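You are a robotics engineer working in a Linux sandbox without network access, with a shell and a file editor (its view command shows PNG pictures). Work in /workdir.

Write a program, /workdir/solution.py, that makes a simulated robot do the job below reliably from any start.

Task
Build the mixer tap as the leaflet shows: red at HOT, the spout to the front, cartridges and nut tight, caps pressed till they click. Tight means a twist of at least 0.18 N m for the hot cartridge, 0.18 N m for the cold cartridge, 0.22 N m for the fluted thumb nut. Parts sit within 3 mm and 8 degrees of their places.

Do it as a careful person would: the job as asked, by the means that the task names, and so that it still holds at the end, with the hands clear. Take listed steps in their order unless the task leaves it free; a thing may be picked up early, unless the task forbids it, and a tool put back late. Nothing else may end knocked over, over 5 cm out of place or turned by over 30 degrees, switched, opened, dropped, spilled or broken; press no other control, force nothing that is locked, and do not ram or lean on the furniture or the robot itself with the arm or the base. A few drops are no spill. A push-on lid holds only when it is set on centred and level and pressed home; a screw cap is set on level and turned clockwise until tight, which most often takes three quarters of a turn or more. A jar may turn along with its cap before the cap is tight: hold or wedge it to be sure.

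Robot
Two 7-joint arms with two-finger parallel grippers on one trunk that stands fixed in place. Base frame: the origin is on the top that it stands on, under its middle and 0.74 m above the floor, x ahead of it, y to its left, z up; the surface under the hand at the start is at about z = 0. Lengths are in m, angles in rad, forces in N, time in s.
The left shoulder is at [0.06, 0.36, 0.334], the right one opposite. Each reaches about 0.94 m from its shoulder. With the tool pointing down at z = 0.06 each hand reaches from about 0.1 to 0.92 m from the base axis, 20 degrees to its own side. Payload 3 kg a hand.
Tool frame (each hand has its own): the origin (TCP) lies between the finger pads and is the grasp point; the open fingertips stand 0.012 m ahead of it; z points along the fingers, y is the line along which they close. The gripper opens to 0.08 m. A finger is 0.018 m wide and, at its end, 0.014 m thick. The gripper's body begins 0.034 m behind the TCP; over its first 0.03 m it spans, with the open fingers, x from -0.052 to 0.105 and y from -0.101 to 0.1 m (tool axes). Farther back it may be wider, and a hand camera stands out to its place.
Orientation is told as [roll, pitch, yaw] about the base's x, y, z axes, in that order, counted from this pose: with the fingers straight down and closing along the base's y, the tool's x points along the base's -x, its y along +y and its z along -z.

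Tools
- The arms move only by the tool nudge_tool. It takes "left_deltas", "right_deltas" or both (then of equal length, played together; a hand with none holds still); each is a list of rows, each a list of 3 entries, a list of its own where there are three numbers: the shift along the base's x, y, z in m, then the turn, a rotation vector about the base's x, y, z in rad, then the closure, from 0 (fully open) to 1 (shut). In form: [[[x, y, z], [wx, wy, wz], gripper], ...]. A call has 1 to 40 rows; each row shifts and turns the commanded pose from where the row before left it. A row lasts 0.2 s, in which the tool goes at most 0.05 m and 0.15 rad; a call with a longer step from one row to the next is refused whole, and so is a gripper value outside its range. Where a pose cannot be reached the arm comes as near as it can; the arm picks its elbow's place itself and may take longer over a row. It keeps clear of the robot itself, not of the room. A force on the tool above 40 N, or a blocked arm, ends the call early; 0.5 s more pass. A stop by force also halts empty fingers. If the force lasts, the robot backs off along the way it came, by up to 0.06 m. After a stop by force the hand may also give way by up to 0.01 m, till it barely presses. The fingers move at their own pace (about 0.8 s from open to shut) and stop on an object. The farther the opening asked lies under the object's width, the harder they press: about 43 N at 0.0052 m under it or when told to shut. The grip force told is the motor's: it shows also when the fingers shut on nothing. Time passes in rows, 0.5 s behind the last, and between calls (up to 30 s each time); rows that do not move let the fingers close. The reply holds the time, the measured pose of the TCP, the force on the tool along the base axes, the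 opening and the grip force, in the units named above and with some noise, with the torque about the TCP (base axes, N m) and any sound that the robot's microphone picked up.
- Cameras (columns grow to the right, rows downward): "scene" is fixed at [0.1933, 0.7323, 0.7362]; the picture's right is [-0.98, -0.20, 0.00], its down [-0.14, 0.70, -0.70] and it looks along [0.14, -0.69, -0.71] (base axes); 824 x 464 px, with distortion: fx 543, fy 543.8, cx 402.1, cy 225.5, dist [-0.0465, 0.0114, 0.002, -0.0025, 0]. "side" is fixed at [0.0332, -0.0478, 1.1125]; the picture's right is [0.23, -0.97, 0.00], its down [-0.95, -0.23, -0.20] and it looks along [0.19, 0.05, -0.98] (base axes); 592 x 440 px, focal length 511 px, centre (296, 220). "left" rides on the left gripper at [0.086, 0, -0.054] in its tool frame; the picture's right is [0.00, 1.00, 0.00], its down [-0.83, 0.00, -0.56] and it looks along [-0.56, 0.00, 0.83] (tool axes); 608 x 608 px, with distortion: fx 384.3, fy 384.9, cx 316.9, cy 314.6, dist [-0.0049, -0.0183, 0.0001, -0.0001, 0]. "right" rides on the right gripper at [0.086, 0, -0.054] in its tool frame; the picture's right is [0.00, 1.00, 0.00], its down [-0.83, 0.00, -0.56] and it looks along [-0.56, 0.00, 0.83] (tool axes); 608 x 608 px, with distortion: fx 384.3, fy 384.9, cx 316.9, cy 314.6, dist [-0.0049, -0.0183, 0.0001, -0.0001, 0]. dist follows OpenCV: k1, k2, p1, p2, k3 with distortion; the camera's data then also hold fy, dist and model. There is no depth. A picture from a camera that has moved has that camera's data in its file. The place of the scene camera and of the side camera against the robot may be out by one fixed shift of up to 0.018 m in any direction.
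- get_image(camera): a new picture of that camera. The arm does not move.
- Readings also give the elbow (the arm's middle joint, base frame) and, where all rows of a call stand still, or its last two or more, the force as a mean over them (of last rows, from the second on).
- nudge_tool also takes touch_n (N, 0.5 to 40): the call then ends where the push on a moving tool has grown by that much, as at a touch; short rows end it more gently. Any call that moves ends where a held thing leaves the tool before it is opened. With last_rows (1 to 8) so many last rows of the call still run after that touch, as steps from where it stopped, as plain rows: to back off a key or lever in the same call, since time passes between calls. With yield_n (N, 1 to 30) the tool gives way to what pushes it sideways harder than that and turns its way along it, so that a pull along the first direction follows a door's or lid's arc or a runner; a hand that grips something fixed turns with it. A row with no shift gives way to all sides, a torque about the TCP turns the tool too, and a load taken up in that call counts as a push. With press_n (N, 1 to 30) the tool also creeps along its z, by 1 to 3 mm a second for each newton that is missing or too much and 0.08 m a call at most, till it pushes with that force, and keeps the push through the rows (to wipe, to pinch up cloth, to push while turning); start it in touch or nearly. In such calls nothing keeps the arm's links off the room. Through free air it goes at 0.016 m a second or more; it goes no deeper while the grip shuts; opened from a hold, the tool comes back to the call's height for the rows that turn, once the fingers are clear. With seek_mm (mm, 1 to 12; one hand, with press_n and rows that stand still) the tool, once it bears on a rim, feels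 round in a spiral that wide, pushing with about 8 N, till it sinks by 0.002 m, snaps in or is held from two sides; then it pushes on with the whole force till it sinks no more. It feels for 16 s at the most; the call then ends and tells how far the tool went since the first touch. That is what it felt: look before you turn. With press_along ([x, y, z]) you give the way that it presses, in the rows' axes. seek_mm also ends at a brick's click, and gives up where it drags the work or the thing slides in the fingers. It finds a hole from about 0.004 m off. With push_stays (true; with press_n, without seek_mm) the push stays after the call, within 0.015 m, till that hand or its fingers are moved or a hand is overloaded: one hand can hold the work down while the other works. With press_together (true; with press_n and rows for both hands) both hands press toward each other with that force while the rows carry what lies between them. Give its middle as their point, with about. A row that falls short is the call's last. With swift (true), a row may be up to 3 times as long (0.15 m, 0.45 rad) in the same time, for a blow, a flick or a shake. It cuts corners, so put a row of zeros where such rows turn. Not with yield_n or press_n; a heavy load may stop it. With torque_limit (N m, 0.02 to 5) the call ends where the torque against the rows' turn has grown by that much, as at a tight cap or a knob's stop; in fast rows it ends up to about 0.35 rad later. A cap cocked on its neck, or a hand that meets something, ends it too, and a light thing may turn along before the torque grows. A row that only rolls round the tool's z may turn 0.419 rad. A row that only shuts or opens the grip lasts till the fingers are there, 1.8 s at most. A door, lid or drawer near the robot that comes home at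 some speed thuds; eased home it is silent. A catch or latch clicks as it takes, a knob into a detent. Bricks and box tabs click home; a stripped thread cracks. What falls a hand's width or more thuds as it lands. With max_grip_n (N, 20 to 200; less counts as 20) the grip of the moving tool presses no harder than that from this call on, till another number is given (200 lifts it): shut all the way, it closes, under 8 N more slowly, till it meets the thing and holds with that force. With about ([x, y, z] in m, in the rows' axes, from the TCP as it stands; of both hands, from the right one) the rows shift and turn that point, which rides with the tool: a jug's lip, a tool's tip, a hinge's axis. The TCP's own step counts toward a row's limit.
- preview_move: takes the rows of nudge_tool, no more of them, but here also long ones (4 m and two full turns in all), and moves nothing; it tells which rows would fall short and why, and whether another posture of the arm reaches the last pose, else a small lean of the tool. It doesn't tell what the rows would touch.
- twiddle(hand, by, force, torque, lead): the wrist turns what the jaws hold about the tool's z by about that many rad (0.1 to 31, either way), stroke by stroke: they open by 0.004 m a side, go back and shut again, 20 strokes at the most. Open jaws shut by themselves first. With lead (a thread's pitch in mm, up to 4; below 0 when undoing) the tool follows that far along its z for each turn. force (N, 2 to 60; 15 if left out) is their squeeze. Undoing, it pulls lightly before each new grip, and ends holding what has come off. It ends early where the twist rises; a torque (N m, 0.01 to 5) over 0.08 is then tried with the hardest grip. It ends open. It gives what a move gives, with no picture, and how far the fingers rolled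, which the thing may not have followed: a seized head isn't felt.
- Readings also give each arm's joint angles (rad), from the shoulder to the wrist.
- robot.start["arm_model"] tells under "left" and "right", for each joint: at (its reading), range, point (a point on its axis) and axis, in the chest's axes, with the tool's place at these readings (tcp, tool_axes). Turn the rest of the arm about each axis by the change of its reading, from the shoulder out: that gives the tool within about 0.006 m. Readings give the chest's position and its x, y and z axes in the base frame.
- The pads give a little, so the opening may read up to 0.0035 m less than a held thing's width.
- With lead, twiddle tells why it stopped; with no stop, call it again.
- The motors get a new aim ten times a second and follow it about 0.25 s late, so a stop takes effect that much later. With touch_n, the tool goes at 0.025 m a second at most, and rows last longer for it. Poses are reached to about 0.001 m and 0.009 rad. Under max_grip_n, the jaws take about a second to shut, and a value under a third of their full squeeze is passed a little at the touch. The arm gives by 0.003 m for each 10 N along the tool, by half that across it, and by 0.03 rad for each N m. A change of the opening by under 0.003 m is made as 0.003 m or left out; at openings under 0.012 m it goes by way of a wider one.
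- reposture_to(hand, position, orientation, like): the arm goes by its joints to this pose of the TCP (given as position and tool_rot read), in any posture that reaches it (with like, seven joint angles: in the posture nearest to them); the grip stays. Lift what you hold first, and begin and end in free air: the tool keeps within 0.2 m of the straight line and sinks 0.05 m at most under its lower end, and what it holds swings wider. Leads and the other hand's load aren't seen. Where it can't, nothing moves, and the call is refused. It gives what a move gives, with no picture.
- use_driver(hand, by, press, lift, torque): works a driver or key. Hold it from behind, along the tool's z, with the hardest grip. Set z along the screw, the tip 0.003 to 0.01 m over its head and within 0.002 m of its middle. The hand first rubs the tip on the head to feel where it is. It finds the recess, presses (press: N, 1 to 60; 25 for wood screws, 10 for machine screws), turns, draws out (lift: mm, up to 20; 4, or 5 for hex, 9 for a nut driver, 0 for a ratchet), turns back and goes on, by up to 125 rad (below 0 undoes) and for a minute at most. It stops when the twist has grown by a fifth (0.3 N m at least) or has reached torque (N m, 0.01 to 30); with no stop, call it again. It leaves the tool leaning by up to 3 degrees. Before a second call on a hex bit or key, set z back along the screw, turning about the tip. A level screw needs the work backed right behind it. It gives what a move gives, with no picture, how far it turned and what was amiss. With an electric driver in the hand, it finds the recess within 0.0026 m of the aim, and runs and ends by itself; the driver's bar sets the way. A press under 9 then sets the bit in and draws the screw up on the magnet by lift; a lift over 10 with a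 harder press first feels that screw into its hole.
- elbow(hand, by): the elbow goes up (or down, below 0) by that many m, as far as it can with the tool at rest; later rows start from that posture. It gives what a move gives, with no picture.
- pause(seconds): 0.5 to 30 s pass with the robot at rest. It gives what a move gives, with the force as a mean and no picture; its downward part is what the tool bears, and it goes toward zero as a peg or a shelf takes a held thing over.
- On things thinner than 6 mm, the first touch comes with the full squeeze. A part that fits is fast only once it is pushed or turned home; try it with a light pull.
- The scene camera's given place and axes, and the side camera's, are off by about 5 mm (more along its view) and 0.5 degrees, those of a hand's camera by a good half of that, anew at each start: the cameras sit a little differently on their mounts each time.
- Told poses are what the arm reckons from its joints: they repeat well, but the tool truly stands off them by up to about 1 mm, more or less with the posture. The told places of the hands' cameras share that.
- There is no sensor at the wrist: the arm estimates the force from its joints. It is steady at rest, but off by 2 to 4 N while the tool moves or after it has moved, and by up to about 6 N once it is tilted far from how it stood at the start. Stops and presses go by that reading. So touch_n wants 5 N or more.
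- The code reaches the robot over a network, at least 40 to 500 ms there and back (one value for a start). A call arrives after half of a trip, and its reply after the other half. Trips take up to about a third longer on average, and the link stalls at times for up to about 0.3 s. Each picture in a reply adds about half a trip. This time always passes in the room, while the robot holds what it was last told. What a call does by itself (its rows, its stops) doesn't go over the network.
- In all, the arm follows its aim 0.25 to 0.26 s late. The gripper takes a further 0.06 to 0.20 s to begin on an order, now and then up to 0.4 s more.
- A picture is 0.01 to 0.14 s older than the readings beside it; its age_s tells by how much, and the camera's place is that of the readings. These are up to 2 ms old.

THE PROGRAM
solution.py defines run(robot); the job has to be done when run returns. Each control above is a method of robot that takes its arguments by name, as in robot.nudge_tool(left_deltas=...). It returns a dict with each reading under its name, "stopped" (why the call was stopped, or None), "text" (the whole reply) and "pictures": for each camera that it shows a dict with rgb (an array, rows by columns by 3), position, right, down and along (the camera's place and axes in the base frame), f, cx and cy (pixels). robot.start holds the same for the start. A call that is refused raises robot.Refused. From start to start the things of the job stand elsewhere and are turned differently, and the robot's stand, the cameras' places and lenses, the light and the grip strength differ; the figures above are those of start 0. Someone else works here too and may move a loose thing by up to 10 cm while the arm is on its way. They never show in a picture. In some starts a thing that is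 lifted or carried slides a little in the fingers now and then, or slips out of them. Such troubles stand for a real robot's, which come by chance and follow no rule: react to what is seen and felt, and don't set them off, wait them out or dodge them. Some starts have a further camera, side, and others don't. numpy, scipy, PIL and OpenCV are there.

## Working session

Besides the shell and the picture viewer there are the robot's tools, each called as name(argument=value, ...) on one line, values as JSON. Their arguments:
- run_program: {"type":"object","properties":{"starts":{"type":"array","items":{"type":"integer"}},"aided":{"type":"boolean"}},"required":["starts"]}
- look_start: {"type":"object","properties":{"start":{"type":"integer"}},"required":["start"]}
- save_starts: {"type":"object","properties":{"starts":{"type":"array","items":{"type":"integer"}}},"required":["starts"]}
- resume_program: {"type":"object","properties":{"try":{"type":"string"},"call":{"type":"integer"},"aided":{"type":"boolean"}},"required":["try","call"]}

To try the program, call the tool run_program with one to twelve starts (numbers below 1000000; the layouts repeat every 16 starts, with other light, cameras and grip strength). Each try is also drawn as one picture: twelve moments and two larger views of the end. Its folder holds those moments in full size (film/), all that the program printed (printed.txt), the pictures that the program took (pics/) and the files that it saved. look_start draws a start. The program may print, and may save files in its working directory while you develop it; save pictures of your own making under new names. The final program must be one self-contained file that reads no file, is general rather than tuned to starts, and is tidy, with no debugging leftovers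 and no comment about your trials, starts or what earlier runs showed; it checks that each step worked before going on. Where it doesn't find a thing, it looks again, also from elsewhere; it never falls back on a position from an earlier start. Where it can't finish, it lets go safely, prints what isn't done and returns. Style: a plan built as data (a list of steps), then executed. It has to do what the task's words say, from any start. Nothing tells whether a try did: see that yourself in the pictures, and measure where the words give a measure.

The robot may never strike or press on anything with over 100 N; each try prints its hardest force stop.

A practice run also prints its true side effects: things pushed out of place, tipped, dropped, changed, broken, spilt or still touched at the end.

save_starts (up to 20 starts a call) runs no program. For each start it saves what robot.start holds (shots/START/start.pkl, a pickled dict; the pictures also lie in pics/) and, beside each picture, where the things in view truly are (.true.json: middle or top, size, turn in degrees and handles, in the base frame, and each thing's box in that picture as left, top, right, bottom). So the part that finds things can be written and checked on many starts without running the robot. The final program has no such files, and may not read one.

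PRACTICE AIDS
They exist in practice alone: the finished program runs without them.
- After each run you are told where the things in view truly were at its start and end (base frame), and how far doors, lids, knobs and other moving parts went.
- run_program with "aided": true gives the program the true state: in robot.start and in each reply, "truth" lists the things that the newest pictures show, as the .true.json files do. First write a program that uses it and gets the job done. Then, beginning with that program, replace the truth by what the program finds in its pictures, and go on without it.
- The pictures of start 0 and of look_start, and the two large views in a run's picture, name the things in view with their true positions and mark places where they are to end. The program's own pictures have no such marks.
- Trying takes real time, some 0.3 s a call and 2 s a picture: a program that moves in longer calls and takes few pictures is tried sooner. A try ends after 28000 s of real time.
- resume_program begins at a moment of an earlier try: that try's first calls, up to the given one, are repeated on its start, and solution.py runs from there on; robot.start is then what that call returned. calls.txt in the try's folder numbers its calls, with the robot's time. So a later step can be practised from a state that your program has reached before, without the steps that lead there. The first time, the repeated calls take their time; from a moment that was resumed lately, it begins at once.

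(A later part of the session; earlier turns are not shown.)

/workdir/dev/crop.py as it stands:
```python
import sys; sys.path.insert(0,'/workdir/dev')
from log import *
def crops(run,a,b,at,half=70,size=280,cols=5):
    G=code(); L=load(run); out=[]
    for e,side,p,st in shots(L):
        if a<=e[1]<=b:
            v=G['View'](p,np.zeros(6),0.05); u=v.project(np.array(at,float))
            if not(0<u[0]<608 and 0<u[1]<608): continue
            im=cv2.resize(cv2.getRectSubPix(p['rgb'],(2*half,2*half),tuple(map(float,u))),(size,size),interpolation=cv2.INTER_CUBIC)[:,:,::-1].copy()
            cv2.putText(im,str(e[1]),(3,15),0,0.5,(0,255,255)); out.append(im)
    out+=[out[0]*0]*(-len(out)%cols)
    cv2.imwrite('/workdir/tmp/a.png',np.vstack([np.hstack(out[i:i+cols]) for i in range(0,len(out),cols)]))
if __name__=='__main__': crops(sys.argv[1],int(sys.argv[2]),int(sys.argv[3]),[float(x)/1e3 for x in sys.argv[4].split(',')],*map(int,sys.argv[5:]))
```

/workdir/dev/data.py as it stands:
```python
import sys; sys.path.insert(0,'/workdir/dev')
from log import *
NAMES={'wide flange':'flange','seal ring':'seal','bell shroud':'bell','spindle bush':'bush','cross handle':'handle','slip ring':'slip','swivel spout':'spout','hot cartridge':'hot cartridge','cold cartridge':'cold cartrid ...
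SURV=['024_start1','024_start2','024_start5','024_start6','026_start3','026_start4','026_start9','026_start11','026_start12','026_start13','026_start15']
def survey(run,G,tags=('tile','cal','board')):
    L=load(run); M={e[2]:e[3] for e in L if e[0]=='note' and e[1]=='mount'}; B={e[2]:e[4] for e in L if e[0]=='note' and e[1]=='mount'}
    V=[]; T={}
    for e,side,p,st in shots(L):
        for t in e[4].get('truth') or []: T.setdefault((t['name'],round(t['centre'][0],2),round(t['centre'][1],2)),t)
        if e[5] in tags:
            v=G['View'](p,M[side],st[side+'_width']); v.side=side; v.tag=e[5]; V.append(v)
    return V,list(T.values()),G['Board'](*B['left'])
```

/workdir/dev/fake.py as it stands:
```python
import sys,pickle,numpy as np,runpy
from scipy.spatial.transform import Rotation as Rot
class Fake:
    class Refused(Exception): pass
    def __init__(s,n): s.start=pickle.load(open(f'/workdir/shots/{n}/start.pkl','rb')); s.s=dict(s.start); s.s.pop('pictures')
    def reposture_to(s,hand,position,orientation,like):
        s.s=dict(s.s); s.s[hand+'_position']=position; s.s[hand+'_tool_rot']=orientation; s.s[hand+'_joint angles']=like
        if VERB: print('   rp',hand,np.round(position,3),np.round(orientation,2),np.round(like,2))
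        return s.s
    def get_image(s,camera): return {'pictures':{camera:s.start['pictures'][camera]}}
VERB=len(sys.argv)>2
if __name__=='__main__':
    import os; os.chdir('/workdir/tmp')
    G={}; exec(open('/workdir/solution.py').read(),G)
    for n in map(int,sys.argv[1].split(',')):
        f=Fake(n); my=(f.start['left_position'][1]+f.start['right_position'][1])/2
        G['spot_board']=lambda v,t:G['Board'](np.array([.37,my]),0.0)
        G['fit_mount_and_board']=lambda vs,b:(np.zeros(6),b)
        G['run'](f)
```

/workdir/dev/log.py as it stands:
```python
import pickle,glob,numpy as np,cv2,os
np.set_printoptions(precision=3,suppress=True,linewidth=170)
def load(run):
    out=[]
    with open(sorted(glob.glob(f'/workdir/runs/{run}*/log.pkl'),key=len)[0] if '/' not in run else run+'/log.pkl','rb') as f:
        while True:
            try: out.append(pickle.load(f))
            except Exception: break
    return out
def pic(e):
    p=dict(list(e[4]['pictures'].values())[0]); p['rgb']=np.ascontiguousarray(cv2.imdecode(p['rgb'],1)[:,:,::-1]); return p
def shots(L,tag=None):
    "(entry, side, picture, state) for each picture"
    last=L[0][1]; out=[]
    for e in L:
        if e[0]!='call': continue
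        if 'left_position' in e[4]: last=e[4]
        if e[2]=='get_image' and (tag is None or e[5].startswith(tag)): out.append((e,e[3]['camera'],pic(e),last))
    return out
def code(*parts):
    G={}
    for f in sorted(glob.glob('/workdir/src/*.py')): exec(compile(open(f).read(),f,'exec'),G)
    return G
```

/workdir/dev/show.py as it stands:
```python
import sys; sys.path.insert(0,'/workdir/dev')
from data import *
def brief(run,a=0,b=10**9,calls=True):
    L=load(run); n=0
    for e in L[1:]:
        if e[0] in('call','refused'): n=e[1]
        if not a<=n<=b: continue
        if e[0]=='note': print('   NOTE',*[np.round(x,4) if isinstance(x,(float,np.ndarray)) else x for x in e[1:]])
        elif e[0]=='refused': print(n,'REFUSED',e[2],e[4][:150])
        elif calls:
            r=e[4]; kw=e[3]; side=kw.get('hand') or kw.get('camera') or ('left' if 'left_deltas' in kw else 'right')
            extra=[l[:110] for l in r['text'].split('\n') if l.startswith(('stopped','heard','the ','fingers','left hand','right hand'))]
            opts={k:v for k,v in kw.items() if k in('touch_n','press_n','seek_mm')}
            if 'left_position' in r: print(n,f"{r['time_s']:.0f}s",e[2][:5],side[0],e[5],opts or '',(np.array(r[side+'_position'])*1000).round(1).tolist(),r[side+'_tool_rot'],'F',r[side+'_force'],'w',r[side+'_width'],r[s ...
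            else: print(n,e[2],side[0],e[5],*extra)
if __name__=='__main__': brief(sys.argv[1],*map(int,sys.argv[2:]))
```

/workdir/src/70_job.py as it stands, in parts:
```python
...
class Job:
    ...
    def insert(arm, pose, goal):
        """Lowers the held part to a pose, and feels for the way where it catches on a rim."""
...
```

```bash
cd /workdir; python dev/show.py 030_start12 | grep -A200 "in nut" | grep "twidd" | grep -v NOTE | cut -c1-200; python dev/show.py 030_start10 | grep -A200 "in nut" | grep "twidd" | grep -v NOTE | cut -c1-200; python - <<'E'
import sys; sys.path.insert(0,'/workdir/dev')
from log import *
L=load('030_start12')
T=[e for e in L if e[0]=='call' and e[2]=='twiddle']
print(T[-8][4]['text'][-900:])
E
grep -i "nut\|went" runs/030_start12/*.txt | cut -c1-300 | head; ls runs/030_start12
```

```text
457 1072s twidd r tighten  [371.1, 269.7, 102.5] [0.002, 0.0, 0.522] F [0.4, 3.4, 1.6] w 0.0513 0.1 fingers rolled: 9.425
465 1117s twidd r tighten  [369.7, 269.6, 100.6] [0.005, 0.002, 0.523] F [1.5, 1.5, 3.5] w 0.0513 0.0 fingers rolled: 9.425
473 1162s twidd r tighten  [370.0, 269.9, 97.9] [0.003, -0.003, 0.517] F [0.7, 1.7, 0.0] w 0.0513 0.1 fingers rolled: 9.425
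481 1207s twidd r tighten  [369.6, 269.4, 97.3] [0.0, 0.0, 0.52] F [-0.5, 3.3, -0.2] w 0.0511 0.2 fingers rolled: 9.425
489 1255s twidd r tighten  [370.1, 269.7, 97.3] [0.0, -0.003, 0.531] F [-0.9, 3.2, 0.8] w 0.051 0.0 fingers rolled: 9.425
497 1304s twidd r tighten  [370.1, 270.2, 96.7] [0.0, -0.002, 0.539] F [-1.6, 1.8, 1.6] w 0.0506 0.2 fingers rolled: 9.425
505 1351s twidd r tighten  [370.3, 270.1, 97.6] [0.0, 0.0, 0.536] F [-0.3, 2.9, 0.7] w 0.0504 0.1 fingers rolled: 9.425
513 1399s twidd r tighten  [370.5, 270.1, 98.6] [0.0, -0.003, 0.536] F [-1.4, 2.0, 1.0] w 0.0504 0.1 fingers rolled: 9.425
521 1447s twidd r tighten  [370.3, 269.8, 98.4] [0.002, 0.0, 0.527] F [-1.2, 1.4, 3.7] w 0.0506 0.1 fingers rolled: 9.425
529 1486s twidd r tighten  [370.5, 270.0, 97.6] [-0.002, -0.007, 0.384] F [-0.1, 2.5, 2.8] w 0.0501 0.1 fingers rolled: 3.246 stopped: the twist at the wrist rose to the torque asked for
440 1056s twidd r tighten  [370.5, -30.1, 101.5] [-0.007, 0.0, 0.009] F [-0.4, 0.7, 0.5] w 0.0515 0.1 fingers rolled: 9.425
448 1102s twidd r tighten  [369.6, -30.4, 101.4] [-0.007, 0.002, 0.009] F [-1.1, 0.5, 0.0] w 0.0515 0.0 fingers rolled: 9.425
456 1147s twidd r tighten  [369.8, -30.3, 98.1] [-0.005, 0.0, 0.014] F [-0.3, -1.1, -0.2] w 0.0515 0.1 fingers rolled: 9.425
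464 1193s twidd r tighten  [369.7, -30.3, 97.3] [-0.004, 0.003, -0.002] F [-0.4, 0.6, 0.1] w 0.0515 0.1 fingers rolled: 9.425
472 1254s twidd r tighten  [369.1, -30.4, 99.0] [-0.001, 0.003, -3.129] F [-0.6, -0.3, 0.2] w 0.0512 0.1 fingers rolled: 9.425
480 1319s twidd r tighten  [369.8, -30.2, 97.8] [0.0, 0.0, -3.128] F [-0.3, 0.1, -0.5] w 0.0506 0.1 fingers rolled: 9.425
488 1373s twidd r tighten  [369.6, -30.5, 98.5] [0.0, 0.002, 0.588] F [-0.5, 1.3, -0.7] w 0.0506 0.1 fingers rolled: 8.831 stopped: the twist at the wrist rose to the torque asked for
time_s: 1161.8
left_position: [0.3317, 0.6262, 0.6536]
left_tool_rot: [0.002, 0.002, 0.775]
left_force: [-0.2, 0.3, 0.0]
left_mean force: [-0.09, 0.25, -0.16]
left_ft_torque: [-0.13, -0.13, -0.13]
left_width: 0.0423
left_grip_force: 0.1
left_joint angles: [-0.782, -0.389, 0.005, 1.627, 0.0, 1.906, -0.002]
left_elbow: [0.0301, 0.3288, 0.6578]
right_position: [0.37, 0.2699, 0.0979]
right_tool_rot: [0.003, -0.003, 0.517]
right_force: [0.7, 1.7, 0.0]
right_mean force: [0.31, 2.08, 0.12]
right_ft_torque: [-0.32, 0.12, -0.06]
right_width: 0.0513
right_grip_force: 0.1
right_joint angles: [1.19, 0.759, -0.093, 1.567, 0.087, 0.815, 0.546]
right_elbow: [0.1698, -0.1058, 0.507]
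chest position: [-0.0001, -0.0, 0.3339]
chest axes: [[1.0, 0.0, 0.0], [0.0, 1.0, 0.0], [0.0, 0.0, 1.0]]
stops so far: 1, the hardest at 40 N
fingers rolled: 9.425
strokes: 4
calls.txt
film
film.png
log.pkl
pics
printed.txt
solution.py
```

```bash
cd /workdir; python dev/show.py 036_start2 123 142 | cut -c1-230 | grep -v "preview"; python dev/show.py 036_start2 170 183 | cut -c1-200 | grep -v "preview\|NOTE";  python dev/show.py 036_start2 207 214 | cut -c1-230 | grep -v "NOTE step"
```

```text
123 270s nudge l tile {'touch_n': 6} [572.2, 436.2, 15.3] [0.0, -0.447, -0.595] F [0.5, 0.6, -1.5] w 0.071 0.0
124 272s nudge l tile  [572.2, 436.3, 15.4] [0.0, -0.447, -0.595] F [0.7, 0.4, -1.2] w 0.0499 35.7
126 277s nudge l carry flange  [559.5, 427.7, 31.2] [-0.003, 1.154, -1.575] F [0.5, 1.7, 1.4] w 0.0499 36.1
127 278s nudge l insert flange {'touch_n': 6} [559.8, 427.9, 29.1] [-0.002, 1.15, -1.572] F [0.5, 1.9, 2.6] w 0.0499 35.6 stopped in row 4 (left hand): the force on the tool changed by as much as was asked; the commanded pose now 
128 280s nudge l insert flange {'touch_n': 9} [560.2, 427.6, 28.4] [-0.002, 1.14, -1.573] F [1.2, 2.6, 2.0] w 0.0499 36.1 stopped in row 3 (left hand): the force on the tool changed by as much as was asked; the commanded pose now 
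   NOTE in flange 0.0025 0.0002
129 281s nudge l insert flange  [560.3, 427.5, 28.8] [-0.005, 1.146, -1.578] F [0.4, 2.2, 3.3] w 0.0589 0.1
130 282s nudge l insert flange  [559.3, 427.6, 65.7] [-0.01, 1.148, -1.581] F [0.4, 1.0, 1.7] w 0.0589 0.0
131 284s nudge l insert flange  [559.9, 426.7, 80.9] [-0.009, 1.148, -1.581] F [1.0, 2.0, 1.7] w 0.0589 0.0
132 285s nudge l insert flange  [559.1, 428.0, 160.0] [-0.009, 1.146, -1.581] F [0.0, 1.3, 0.4] w 0.0589 0.0
   NOTE plan flange left {'at': array([0.56 , 0.442, 0.029]), 'yaw': np.float64(4.71238898038469), 'lean': np.float64(-0.45)} 0.071 0.6042 True
133 286s nudge l insert flange  [559.7, 427.9, 159.5] [-0.009, 1.15, -1.58] F [0.2, 1.2, 0.3] w 0.071 0.1
134 290s repos l insert flange  [475.0, 422.1, 319.8] [0.003, 0.0, 0.147] F [0.9, 0.4, -0.2] w 0.071 0.0
135 294s repos l insert flange  [560.0, 442.3, 160.4] [0.004, -0.448, -1.572] F [0.4, 0.0, -0.2] w 0.071 0.1
137 298s nudge l insert flange {'touch_n': 8} [560.2, 442.6, 84.4] [0.002, -0.448, -1.571] F [-0.1, 0.3, -0.2] w 0.071 0.0
138 299s nudge l insert flange  [560.1, 442.8, 62.0] [0.002, -0.448, -1.571] F [0.0, -0.1, -1.0] w 0.071 0.0
139 301s nudge l insert flange {'touch_n': 6} [560.2, 442.3, 29.3] [0.002, -0.448, -1.571] F [0.3, 0.0, 0.2] w 0.071 0.0
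140 303s nudge l insert flange  [560.2, 442.2, 29.4] [0.002, -0.448, -1.571] F [0.3, 0.1, 0.0] w 0.0 27.5
141 304s nudge l insert flange  [560.2, 442.2, 29.3] [0.002, -0.448, -1.571] F [0.3, 0.0, 0.1] w 0.0707 0.1
   NOTE trouble set the flange on the hot seat the jaws did not close on the flange as they should
   NOTE step set the flange on the hot seat
142 306s nudge l insert flange  [559.5, 442.6, 83.8] [0.002, -0.446, -1.571] F [0.7, 0.9, -0.4] w 0.0707 0.0
170 369s nudge l insert flange {'touch_n': 6} [560.0, 457.9, 29.1] [0.002, 1.15, -1.566] F [1.0, 1.9, 2.2] w 0.0512 35.8 stopped in row 4 (left hand): the force on the tool changed by as much as was a
171 370s nudge l insert flange {'touch_n': 9} [560.1, 458.3, 28.7] [-0.003, 1.145, -1.574] F [-0.8, 3.2, 4.8] w 0.0512 36.5 stopped in row 3 (left hand): the force on the tool changed by as much as wa
172 372s nudge l insert flange  [560.2, 458.1, 29.0] [-0.005, 1.148, -1.576] F [0.4, 2.3, 4.4] w 0.0589 0.1
173 373s nudge l insert flange  [560.1, 457.1, 64.9] [-0.01, 1.152, -1.581] F [0.9, 2.0, 1.2] w 0.0589 0.1
174 374s nudge l insert flange  [560.0, 457.2, 80.3] [-0.007, 1.152, -1.578] F [1.3, 2.2, 2.7] w 0.0589 0.0
175 375s nudge l insert flange  [560.1, 457.6, 159.4] [-0.007, 1.152, -1.578] F [0.1, 2.3, 0.1] w 0.0589 0.0
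176 377s nudge l insert flange  [560.2, 457.5, 159.4] [-0.007, 1.154, -1.578] F [0.0, 2.1, -0.1] w 0.071 0.0
177 380s repos l insert flange  [559.8, 471.2, 160.3] [-0.003, -0.351, -1.571] F [-0.3, 0.3, -1.0] w 0.071 0.0
179 384s nudge l insert flange {'touch_n': 8} [560.0, 471.3, 82.9] [-0.005, -0.351, -1.571] F [0.1, 1.7, -1.3] w 0.071 0.0
180 385s nudge l insert flange  [560.5, 471.3, 61.8] [-0.005, -0.351, -1.571] F [0.9, 1.2, 0.8] w 0.071 0.0
181 388s nudge l insert flange {'touch_n': 6} [559.9, 471.4, 27.2] [-0.005, -0.349, -1.571] F [-0.6, 0.7, 0.0] w 0.071 0.0
182 390s nudge l insert flange  [559.7, 471.3, 27.4] [-0.002, -0.349, -1.571] F [-0.5, 0.1, 0.7] w 0.0 27.7
183 391s nudge l insert flange  [559.7, 471.4, 27.3] [-0.002, -0.349, -1.571] F [-0.7, 0.0, 0.8] w 0.0707 0.0
207 448s nudge l insert flange {'touch_n': 6} [559.4, 488.1, 28.8] [-0.004, 1.143, -1.574] F [0.2, 2.5, 2.6] w 0.0512 36.4 stopped in row 4 (left hand): the force on the tool changed by as much as was asked; the commanded pose now
208 450s nudge l insert flange {'touch_n': 9} [559.6, 488.7, 27.8] [0.0, 1.131, -1.571] F [-0.8, 3.1, 10.8] w 0.0512 35.7
   NOTE in flange 0.0018 0.0002
209 452s nudge l insert flange  [559.6, 488.3, 27.7] [0.0, 1.129, -1.573] F [0.6, 2.3, 1.4] w 0.0589 0.0
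210 453s nudge l insert flange  [559.9, 488.6, 65.8] [0.007, 1.15, -1.565] F [0.9, 2.7, 1.2] w 0.0589 0.1
211 454s nudge l insert flange  [559.9, 487.6, 80.9] [0.007, 1.15, -1.565] F [1.0, 3.0, 0.6] w 0.0589 0.0
212 455s nudge l insert flange  [559.8, 487.8, 160.4] [0.007, 1.148, -1.565] F [0.7, 3.6, 0.2] w 0.0589 0.0
   NOTE plan flange left {'at': array([0.56 , 0.5  , 0.025]), 'yaw': np.float64(4.71238898038469), 'lean': np.float64(-0.2)} 0.071 0.4308 True
213 457s nudge l insert flange  [560.1, 488.2, 159.8] [0.009, 1.152, -1.564] F [1.0, 3.4, 0.6] w 0.071 0.0
   NOTE trouble set the flange on the hot seat the left arm finds no clear way
   NOTE plan flange left {'at': array([0.56 , 0.502, 0.026]), 'yaw': np.float64(4.71238898038469), 'lean': np.float64(0.0)} 0.071 0.0013 True
   NOTE trouble set the flange on the hot seat the left arm finds no clear way
   NOTE plan flange left {'at': array([0.56 , 0.5  , 0.026]), 'yaw': np.float64(4.71238898038469), 'lean': np.float64(0.2)} 0.071 0.5878 True
   NOTE trouble set the flange on the hot seat the left arm finds no clear way
   NOTE plan flange left {'at': array([0.56 , 0.5  , 0.025]), 'yaw': np.float64(1.5707963267948963), 'lean': np.float64(0.2)} 0.071 0.4393 True
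214 461s nudge l insert flange  [560.1, 488.2, 159.8] [0.009, 1.152, -1.564] F [0.7, 3.3, 0.4] w 0.071 0.0
   NOTE trouble set the flange on the hot seat the left arm finds no clear way
```

```bash
cd /workdir; cat > tmp/t4.py <<'E'
import sys; sys.path.insert(0,'/workdir/dev')
from log import *
for r in sorted(glob.glob('/workdir/runs/03[2-6]*')):
    try: L=load(r)
    except Exception: continue
    last=None
    for e in L[1:]:
        if e[0]=='call' and e[2]=='get_image' and e[4].get('truth'):
            T=[(t['name'],(np.array(t['centre'])*1e3).round().astype(int).tolist(),t['tilt']) for t in e[4]['truth'] if t['name'] in('wide flange','index cap','fluted thumb nut') and 60<t['tilt']<120]
            if T and T!=last: print(r[-11:],e[1],T)
            last=T
E
python tmp/t4.py; grep -c . runs/036_start2/calls.txt; python - <<'E'
import sys; sys.path.insert(0,'/workdir/dev')
from log import *
L=load('036_start2')
for e in L[1:]:
    if e[0]=='call' and 183<=e[1]<=200 and e[4].get('truth'): print(e[1],e[2],[(t['centre'],t['tilt']) for t in e[4]['truth'] if t['name']=='wide flange'])
E
python dev/crop.py 036_start2 184 198 563,485,15 70
```

```text
/032_start3 592 [('wide flange', [359, -286, 26], 90)]
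/032_start3 708 [('wide flange', [383, -474, 26], 90)]
213
```

View /workdir/tmp/a.png

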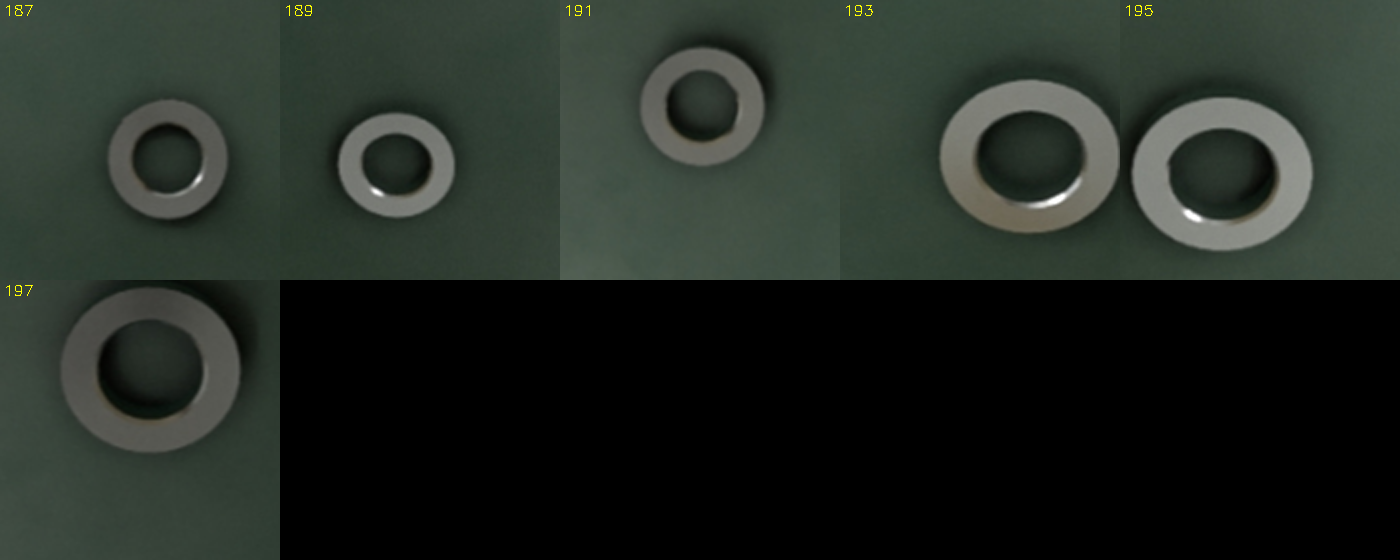

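```bash
cd /workdir; cat > tmp/t5.py <<'E'
import sys; sys.path.insert(0,'/workdir/dev')
from log import *
for r in sorted(glob.glob('/workdir/runs/03[4-6]*')):
    L=load(r); prev=None
    for e in L[1:]:
        if e[0]=='call' and e[2]=='nudge_tool':
            s='left' if 'left_deltas' in e[3] else 'right'; d=e[4]
            if e[5].startswith('insert') and d[s+'_tool_rot'][1]>0.9 and d[s+'_position'][2]<0.045 and e[3].get('touch_n'):
                yaw=d[s+'_tool_rot'][2]; ax=np.array([-np.sin(yaw),np.cos(yaw),0])
                print(r[-11:],e[1],e[5][7:],'z',round(d[s+'_position'][2]*1e3,1),'lean',d[s+'_tool_rot'][1],'dFz',round(d[s+'_force'][2]-prev[s+'_force'][2],1),'dT',round((np.array(d[s+'_ft_torque'])-prev[s+'_ft_torque'])@ax,2),'STOP' if d['stopped'] else '')
            elif not e[5].startswith('insert'): prev=d
E
python tmp/t5.py | head -50; python - <<'E'
import sys; sys.path.insert(0,'/workdir/dev')
from log import *
L=load('036_start2'); print([e[4]['text'][-420:] for e in L[1:] if e[0]=='call' and e[1]==127][0])
E
```

```text
034_start13 79 flange z 29.4 lean 1.152 dFz -1.2 dT 0.21 STOP
034_start13 80 flange z 28.9 lean 1.143 dFz -0.6 dT 0.04 STOP
034_start13 95 flange z 16.1 lean 0.946 dFz -0.8 dT 0.05 
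/034_start6 127 flange z 29.1 lean 1.148 dFz -0.2 dT -0.05 STOP
/034_start6 128 flange z 28.9 lean 1.145 dFz 3.1 dT -0.11 STOP
/034_start6 143 flange z 16.3 lean 0.949 dFz 0.4 dT -0.05 
/034_start6 170 flange z 40.3 lean 0.951 dFz 0.3 dT 0.17 
035_start11 499 cold cartridge z 29.4 lean 1.149 dFz 1.8 dT -0.04 STOP
035_start11 661 bell z 24.8 lean 1.098 dFz 3.5 dT -0.27 STOP
035_start11 662 bell z 24.5 lean 1.093 dFz 2.6 dT -0.21 STOP
035_start11 838 bell z 32.6 lean 1.15 dFz 2.4 dT 0.23 
035_start11 1006 handle z 15.9 lean 0.946 dFz 0.4 dT 0.03 
035_start11 1219 blue cap z 19.7 lean 0.995 dFz 0.3 dT -0.07 STOP
035_start11 1220 blue cap z 19.2 lean 0.99 dFz 1.7 dT -0.24 STOP
035_start11 1246 blue cap z 16.5 lean 0.948 dFz -0.4 dT 0.22 STOP
035_start12 206 cold cartridge z 25.3 lean 1.091 dFz -0.8 dT -0.16 STOP
035_start12 632 blue cap z 19.5 lean 0.998 dFz 0.7 dT -0.08 STOP
035_start12 633 blue cap z 19.4 lean 0.997 dFz 3.9 dT -0.32 STOP
035_start12 659 blue cap z 19.1 lean 0.995 dFz -5.0 dT 0.2 STOP
035_start12 660 blue cap z 18.8 lean 0.991 dFz -4.3 dT 0.37 STOP
035_start12 661 blue cap z 23.4 lean 1.003 dFz -4.5 dT 0.28 
035_start12 664 blue cap z 19.3 lean 0.993 dFz -7.0 dT 0.53 STOP
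035_start12 665 blue cap z 19.4 lean 0.995 dFz -2.9 dT 0.29 STOP
035_start12 666 blue cap z 23.1 lean 0.997 dFz -7.2 dT 0.49 
035_start12 669 blue cap z 18.7 lean 0.99 dFz -3.6 dT 0.18 STOP
035_start12 670 blue cap z 18.9 lean 0.993 dFz -4.4 dT 0.3 STOP
035_start12 671 blue cap z 23.6 lean 1.0 dFz -5.6 dT 0.52 
035_start12 674 blue cap z 19.1 lean 0.991 dFz -6.4 dT 0.37 STOP
035_start12 675 blue cap z 19.7 lean 1.002 dFz -1.9 dT 0.08 STOP
035_start12 676 blue cap z 23.9 lean 1.004 dFz -7.5 dT 0.41 
035_start12 679 blue cap z 19.3 lean 0.997 dFz -8.8 dT 0.35 STOP
035_start12 680 blue cap z 19.1 lean 0.993 dFz -4.1 dT 0.11 STOP
035_start12 681 blue cap z 23.5 lean 0.997 dFz -9.3 dT 0.43 
035_start12 684 blue cap z 19.1 lean 0.995 dFz -1.1 dT -0.04 STOP
035_start12 685 blue cap z 18.7 lean 0.989 dFz -3.3 dT -0.09 STOP
035_start12 686 blue cap z 23.1 lean 1.0 dFz -4.2 dT 0.28 
035_start12 689 blue cap z 18.9 lean 0.991 dFz -5.6 dT 0.33 STOP
035_start12 690 blue cap z 19.3 lean 0.995 dFz -9.7 dT 0.79 STOP
035_start12 691 blue cap z 23.9 lean 1.0 dFz -9.2 dT 0.61 
035_start12 692 blue cap z 19.4 lean 0.999 dFz -6.1 dT 0.43 STOP
035_start14 212 bell z 29.0 lean 1.143 dFz 0.2 dT 0.07 
/035_start4 280 bush z 19.0 lean 0.991 dFz 5.1 dT -0.46 STOP
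/035_start4 281 bush z 18.9 lean 0.99 dFz 3.5 dT -0.25 STOP
/035_start4 282 bush z 23.5 lean 1.002 dFz -3.4 dT 0.21 
/035_start4 285 bush z 19.2 lean 0.993 dFz -3.6 dT -0.09 STOP
/035_start4 286 bush z 19.1 lean 0.99 dFz -5.2 dT 0.04 STOP
/035_start4 287 bush z 23.1 lean 1.002 dFz -11.0 dT 0.31 
/035_start4 290 bush z 19.3 lean 0.995 dFz -0.7 dT 0.11 STOP
/035_start4 291 bush z 19.1 lean 0.993 dFz -1.4 dT 0.18 STOP
/035_start4 292 bush z 23.8 lean 0.993 dFz -8.2 dT 0.66 
[-0.51, -0.389, 0.005, 1.627, 0.005, 1.906, -0.009]
right_elbow: [0.022, -0.3381, 0.6579]
left joints allow a turn about the tool's z of: [3.142, -3.665]
chest position: [-0.0002, -0.0001, 0.334]
chest axes: [[1.0, 0.0, 0.0], [0.0, 1.0, 0.0], [0.0, 0.0, 1.0]]
stopped in row 4 (left hand): the force on the tool changed by as much as was asked; the commanded pose now lies on the row's line, as far along as the tool got
```

```bash
cd /workdir; wc dev/fake.py dev/plantest.py; cat dev/plantest.py; for s in 8 12 5; do echo == $s; python dev/notes.py 036_start$s | cut -c1-130 | awk '/drop seal|drop cold/{f=1} f' | head -42; done; python dev/notes.py 036_start15 | awk '/drop spout/{f=1} f' | cut -c1-120
```

```text
  19   56 1063 dev/fake.py
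  31  111 1968 dev/plantest.py
  50  167 3031 total
import sys,time; sys.path.insert(0,'/workdir/dev')
from data import *
G=code(); G['note']=G['tag']=lambda *a:None; globals().update(G)
class F:
    class Refused(Exception): pass
def setup(run):
    V,T,B=survey(run,G,('tile',)); f=F(); f.start=load(run)[0][1]
    job=Job(f); job.room.settle_round(B); job.room.leaflet=find_leaflet(V,B)
    for a in job.arms: a.board=B
    job.room.take_stock(V,Area([.33,B.xy[1]],(.36,.66),1.5*MM),job.loose()); return job
if __name__=='__main__':
  for run in (sys.argv[1:] or SURV):
    job=setup(run); out=[]
    for st in PLAN:
        if isinstance(st,Fit):
            kind=KINDS[st.part]; count=kind.limbs or 18
            yaws=job.room.board.yaw+(st.yaw or 0)+np.arange(count)*2*np.pi/count
            goal=Goal(lambda arm: arm.board.seat(st.seat),st.entry*MM,st.caught*MM,st.home*MM,yaws,st.push)
            parts=sorted(job.room.of_kind(kind),key=lambda p:norm(p.foot[:2]-goal.spot(job.arms[0]))); t0=time.time(); res=None
            for wanted in (goal,None):
                for p in parts:
                    way,hold=choose_grasp(job.arms,p,wanted,[])
                    if way: res=wanted; break
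                if way: break
            if not way: out.append(f'**{st.part} NONE {parts[0].foot.round(2)}'); p=parts[0]
            else:
                d=delivery(way.arm,hold,goal); job.arms=[way.arm,way.arm.other]
                out.append(f"{st.part[:4]}:{way.arm.side[0]}{hold.lean:g} c{way.cost:.1f}"+(f"+{d.cost:.1f}" if d else ' **REGRASP')+(f" up{((d.pose.at+d.pose.axes@hold.foot)[2]-goal.home)*1e3:.1f}" if d and (d.pose.at+d.pose.axes@hold.foot)[2]-goal.home>1e-4 else '')+f" {time.time()-t0:.0f}s")
            job.room.parts.remove(p); job.room.fitted[st.seat,st.home]=Part(kind,point(goal.spot(job.arms[0]),goal.home),yaws[0])
        elif isinstance(st,(Tighten,Press)): list(job.room.fitted.values())[-1].foot[2]=st.home*MM
    print(run,job.room.board.xy.round(2),' | '.join(out),flush=True)
== 8
196 drop cold cartridge 7 21
197 TROUBLE the cold cartridge slipped out of the right hand
211 sift cold cartridge 0.84>0.91 [226, 13, 13] t90 | true [225, 15, 13] t90
211 plan cold cartridge left [231, 7, 17] yaw 5.4 lean -0.35 ASIDE
222 in cold cartridge 3.3/0.0
239 sift cold cartridge 0.94>0.96 [293, -130, 26] t0 | true [293, -130, 28] t0
239 plan cold cartridge right [293, -130, 26] yaw -7.0 lean 0 
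250 FORCE insert cold cartridge ol passed its limit at 40 N (the reading
252 TROUBLE the cold cartridge slipped out of the right hand
269 sift cold cartridge 0.82>0.83 [349, -78, 13] t90 | true [349, -80, 13] t90
269 plan cold cartridge right [352, -65, 26] yaw 1.4 lean 0.2 ASIDE
278 TROUBLE the cold cartridge slipped out of the right hand
291 sift cold cartridge 0.89>0.80 [358, -112, 13] t90 | true [357, -115, 12] t93
291 plan cold cartridge right [362, -105, 17] yaw 1.1 lean -0.35 ASIDE
302 in cold cartridge 2.6/0.0
318 sift cold cartridge 0.92>0.95 [386, -275, 26] t0 | true [386, -275, 28] t0
318 plan cold cartridge right [386, -275, 26] yaw -6.3 lean 0 
328 TROUBLE the cold cartridge slipped out of the right hand
342 sift cold cartridge 0.31>0.33 [329, 48, 20] t75 | true [370, 198, 69] t0
348 sift cold cartridge 0.30>0.37 [329, 48, 21] t62 | true [370, 198, 69] t0
354 sift cold cartridge 0.29>0.30 [339, 54, 42] t102 | true [370, 198, 69] t0
360 sift cold cartridge 0.34>0.34 [329, 48, 20] t70 | true [370, 198, 69] t0
366 sift cold cartridge 0.30>0.35 [328, 39, 25] t62 | true [370, 198, 69] t0
372 sift cold cartridge 0.28>0.33 [328, 38, 24] t63 | true [370, 198, 69] t0
377 felt cold cartridge True 0.0421
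404 sift cold cartridge 0.22>0.35 [329, 48, 23] t65 | true [370, 198, 69] t0
411 sift cold cartridge 0.18>0.35 [396, -149, 23] t115 | true [378, -108, 125] t29
418 sift cold cartridge 0.17>0.36 [330, 54, 23] t72 | true [370, 198, 69] t0
441 sift cold cartridge 0.23>0.36 [393, -148, 23] t49 | true [376, -106, 125] t29
448 sift cold cartridge 0.21>0.33 [350, 44, 46] t90 | true [370, 198, 69] t0
454 sift cold cartridge 0.17>0.35 [328, 39, 26] t74 | true [370, 198, 69] t0
454 TROUBLE no cold cartridge is to be seen
479 sift cold cartridge 0.20>0.36 [329, 54, 22] t70 | true [370, 198, 69] t0
485 sift cold cartridge 0.20>0.30 [339, 63, 43] t109 | true [370, 198, 69] t0
492 sift cold cartridge 0.17>0.37 [396, -151, 25] t50 | true [380, -110, 125] t29
516 sift cold cartridge 0.23>0.36 [395, -148, 21] t111 | true [376, -105, 126] t28
523 sift cold cartridge 0.16>0.37 [329, 55, 23] t69 | true [370, 198, 69] t0
529 sift cold cartridge 0.16>0.37 [330, 54, 25] t77 | true [370, 198, 69] t0
529 TROUBLE no cold cartridge is to be seen
553 sift cold cartridge 0.20>0.36 [330, 54, 23] t69 | true [370, 198, 69] t0
559 sift cold cartridge 0.17>0.34 [342, 76, 32] t112 | true [370, 198, 69] t0
566 sift cold cartridge 0.17>0.37 [392, -146, 23] t112 | true [377, -111, 127] t27
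== 12
269 drop seal 13 36
270 TROUBLE the seal slipped out of the right hand
284 sift seal 1.16>1.05 [324, 152, 16] t0 | true [323, 152, 17] t0
284 plan seal left [197, 593, 39] yaw 1.0 lean 0.35 
295 in seal 46.4/46.0
312 in nut -0.1/0.0
331 in bush -0.2/0.0
351 in bell 0.1/0.0
360 TROUBLE no hand can get at the seal
360 TROUBLE no hand can get at the seal
360 TROUBLE no hand can get at the seal
360 TROUBLE no hand can get at the seal
360 TROUBLE no hand can get at the seal
360 TROUBLE no hand can get at the seal
360 TROUBLE no hand can get at the seal
360 TROUBLE no hand can get at the seal
== 5
119 drop seal 14 19
120 TROUBLE the seal slipped out of the left hand
133 sift seal 1.26>1.18 [336, 49, 15] t0 | true [336, 49, 17] t0
144 in nut 0.0/0.0
163 in blue cap -0.0/0.0
183 in nut 0.2/0.0
192 TROUBLE no hand can get at the seal
192 TROUBLE no hand can get at the seal
192 TROUBLE no hand can get at the seal
192 TROUBLE no hand can get at the seal
192 TROUBLE no hand can get at the seal
192 TROUBLE no hand can get at the seal
192 TROUBLE no hand can get at the seal
506 drop spout 16 25
507 TROUBLE the spout slipped out of the right hand
521 sift spout 0.84>0.96 [297, 76, 19] t91 | true [255, 105, 15] t90
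521 plan spout left [295, 76, 19] yaw 0.0 lean 0.0 ASIDE
531 in spout -0.3/0.0
547 sift spout 0.74>0.93 [200, 67, 18] t89 | true [155, 91, 15] t90
547 plan spout right [211, 81, 18] yaw 0.9 lean 0.0 ASIDE
558 in spout 1.8/2.5
575 sift spout 0.85>0.87 [196, 92, 17] t90 | true [147, 102, 15] t90
575 plan spout right [202, 109, 17] yaw 1.2 lean 0.0 ASIDE
586 in spout 2.8/2.6
603 sift spout 0.73>0.86 [196, 86, 17] t90 | true [147, 97, 15] t90
603 plan spout right [203, 103, 17] yaw 1.2 lean 0.0 ASIDE
614 in spout 2.7/2.6
631 sift spout 0.83>0.85 [197, 91, 17] t90 | true [148, 100, 15] t90
631 plan spout right [203, 108, 17] yaw 1.2 lean 0.0 ASIDE
642 in spout 2.6/2.5
659 sift spout 0.86>0.85 [197, 92, 17] t89 | true [148, 99, 15] t90
659 plan spout right [202, 109, 17] yaw 1.3 lean 0.0 ASIDE
671 in spout 2.7/2.5
688 sift spout 0.80>0.85 [196, 93, 18] t89 | true [146, 102, 15] t90
688 TROUBLE no hand can bring the spout to its place
689 plan spout right [202, 110, 18] yaw 1.2 lean 0.0 ASIDE
700 in spout 2.5/2.6
717 sift spout 0.68>0.82 [194, 89, 17] t88 | true [146, 99, 15] t90
717 plan spout right [200, 106, 17] yaw 1.2 lean 0.0 ASIDE
728 in spout 1.9/2.5
745 sift spout 0.79>0.85 [195, 88, 18] t89 | true [145, 97, 15] t90
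745 plan spout right [201, 105, 18] yaw 1.2 lean 0.0 ASIDE
757 in spout 2.6/2.5
774 sift spout 0.87>0.85 [196, 92, 17] t89 | true [147, 101, 15] t90
774 plan spout right [202, 108, 17] yaw 1.2 lean 0.0 ASIDE
786 in spout 2.5/2.6
803 sift spout 0.74>0.86 [194, 91, 16] t89 | true [146, 102, 15] t90
803 plan spout right [201, 107, 16] yaw 1.2 lean 0.0 ASIDE
814 in spout 2.7/2.5
831 sift spout 0.77>0.85 [197, 90, 18] t89 | true [148, 100, 15] t90
831 plan spout right [203, 107, 18] yaw 1.2 lean 0.0 ASIDE
842 in spout 2.4/2.5
859 sift spout 0.78>0.87 [196, 82, 18] t90 | true [147, 94, 15] t90
859 TROUBLE no hand can bring the spout to its place
860 plan spout right [203, 98, 18] yaw 1.2 lean 0.0 ASIDE
871 in spout 2.7/2.6
888 sift spout 0.86>0.86 [197, 89, 17] t90 | true [148, 101, 15] t90
888 plan spout right [204, 106, 17] yaw 1.2 lean 0.0 ASIDE
899 in spout 2.8/2.6
916 sift spout 0.71>0.86 [197, 92, 18] t88 | true [148, 101, 15] t90
916 plan spout right [204, 109, 18] yaw 1.2 lean 0.0 ASIDE
927 in spout 2.1/2.5
944 sift spout 0.77>0.85 [195, 88, 18] t91 | true [145, 98, 15] t90
944 plan spout right [188, 71, 18] yaw 1.2 lean 0.0 ASIDE
956 in spout 1.4/0.0
973 sift spout 1.04>1.03 [203, 103, 16] t0 | true [163, 133, 23] t0
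973 plan spout right [203, 103, 34] yaw 1.7 lean 0 
985 in spout 45.3/45.0
990 plan slip ring right [273, 351, 39] yaw -0.2 lean 0.5 
1001 in slip ring 78.0/77.0
1008 plan nut right [219, -57, 17] yaw -5.8 lean 0 
1019 in nut 89.7/88.9
```

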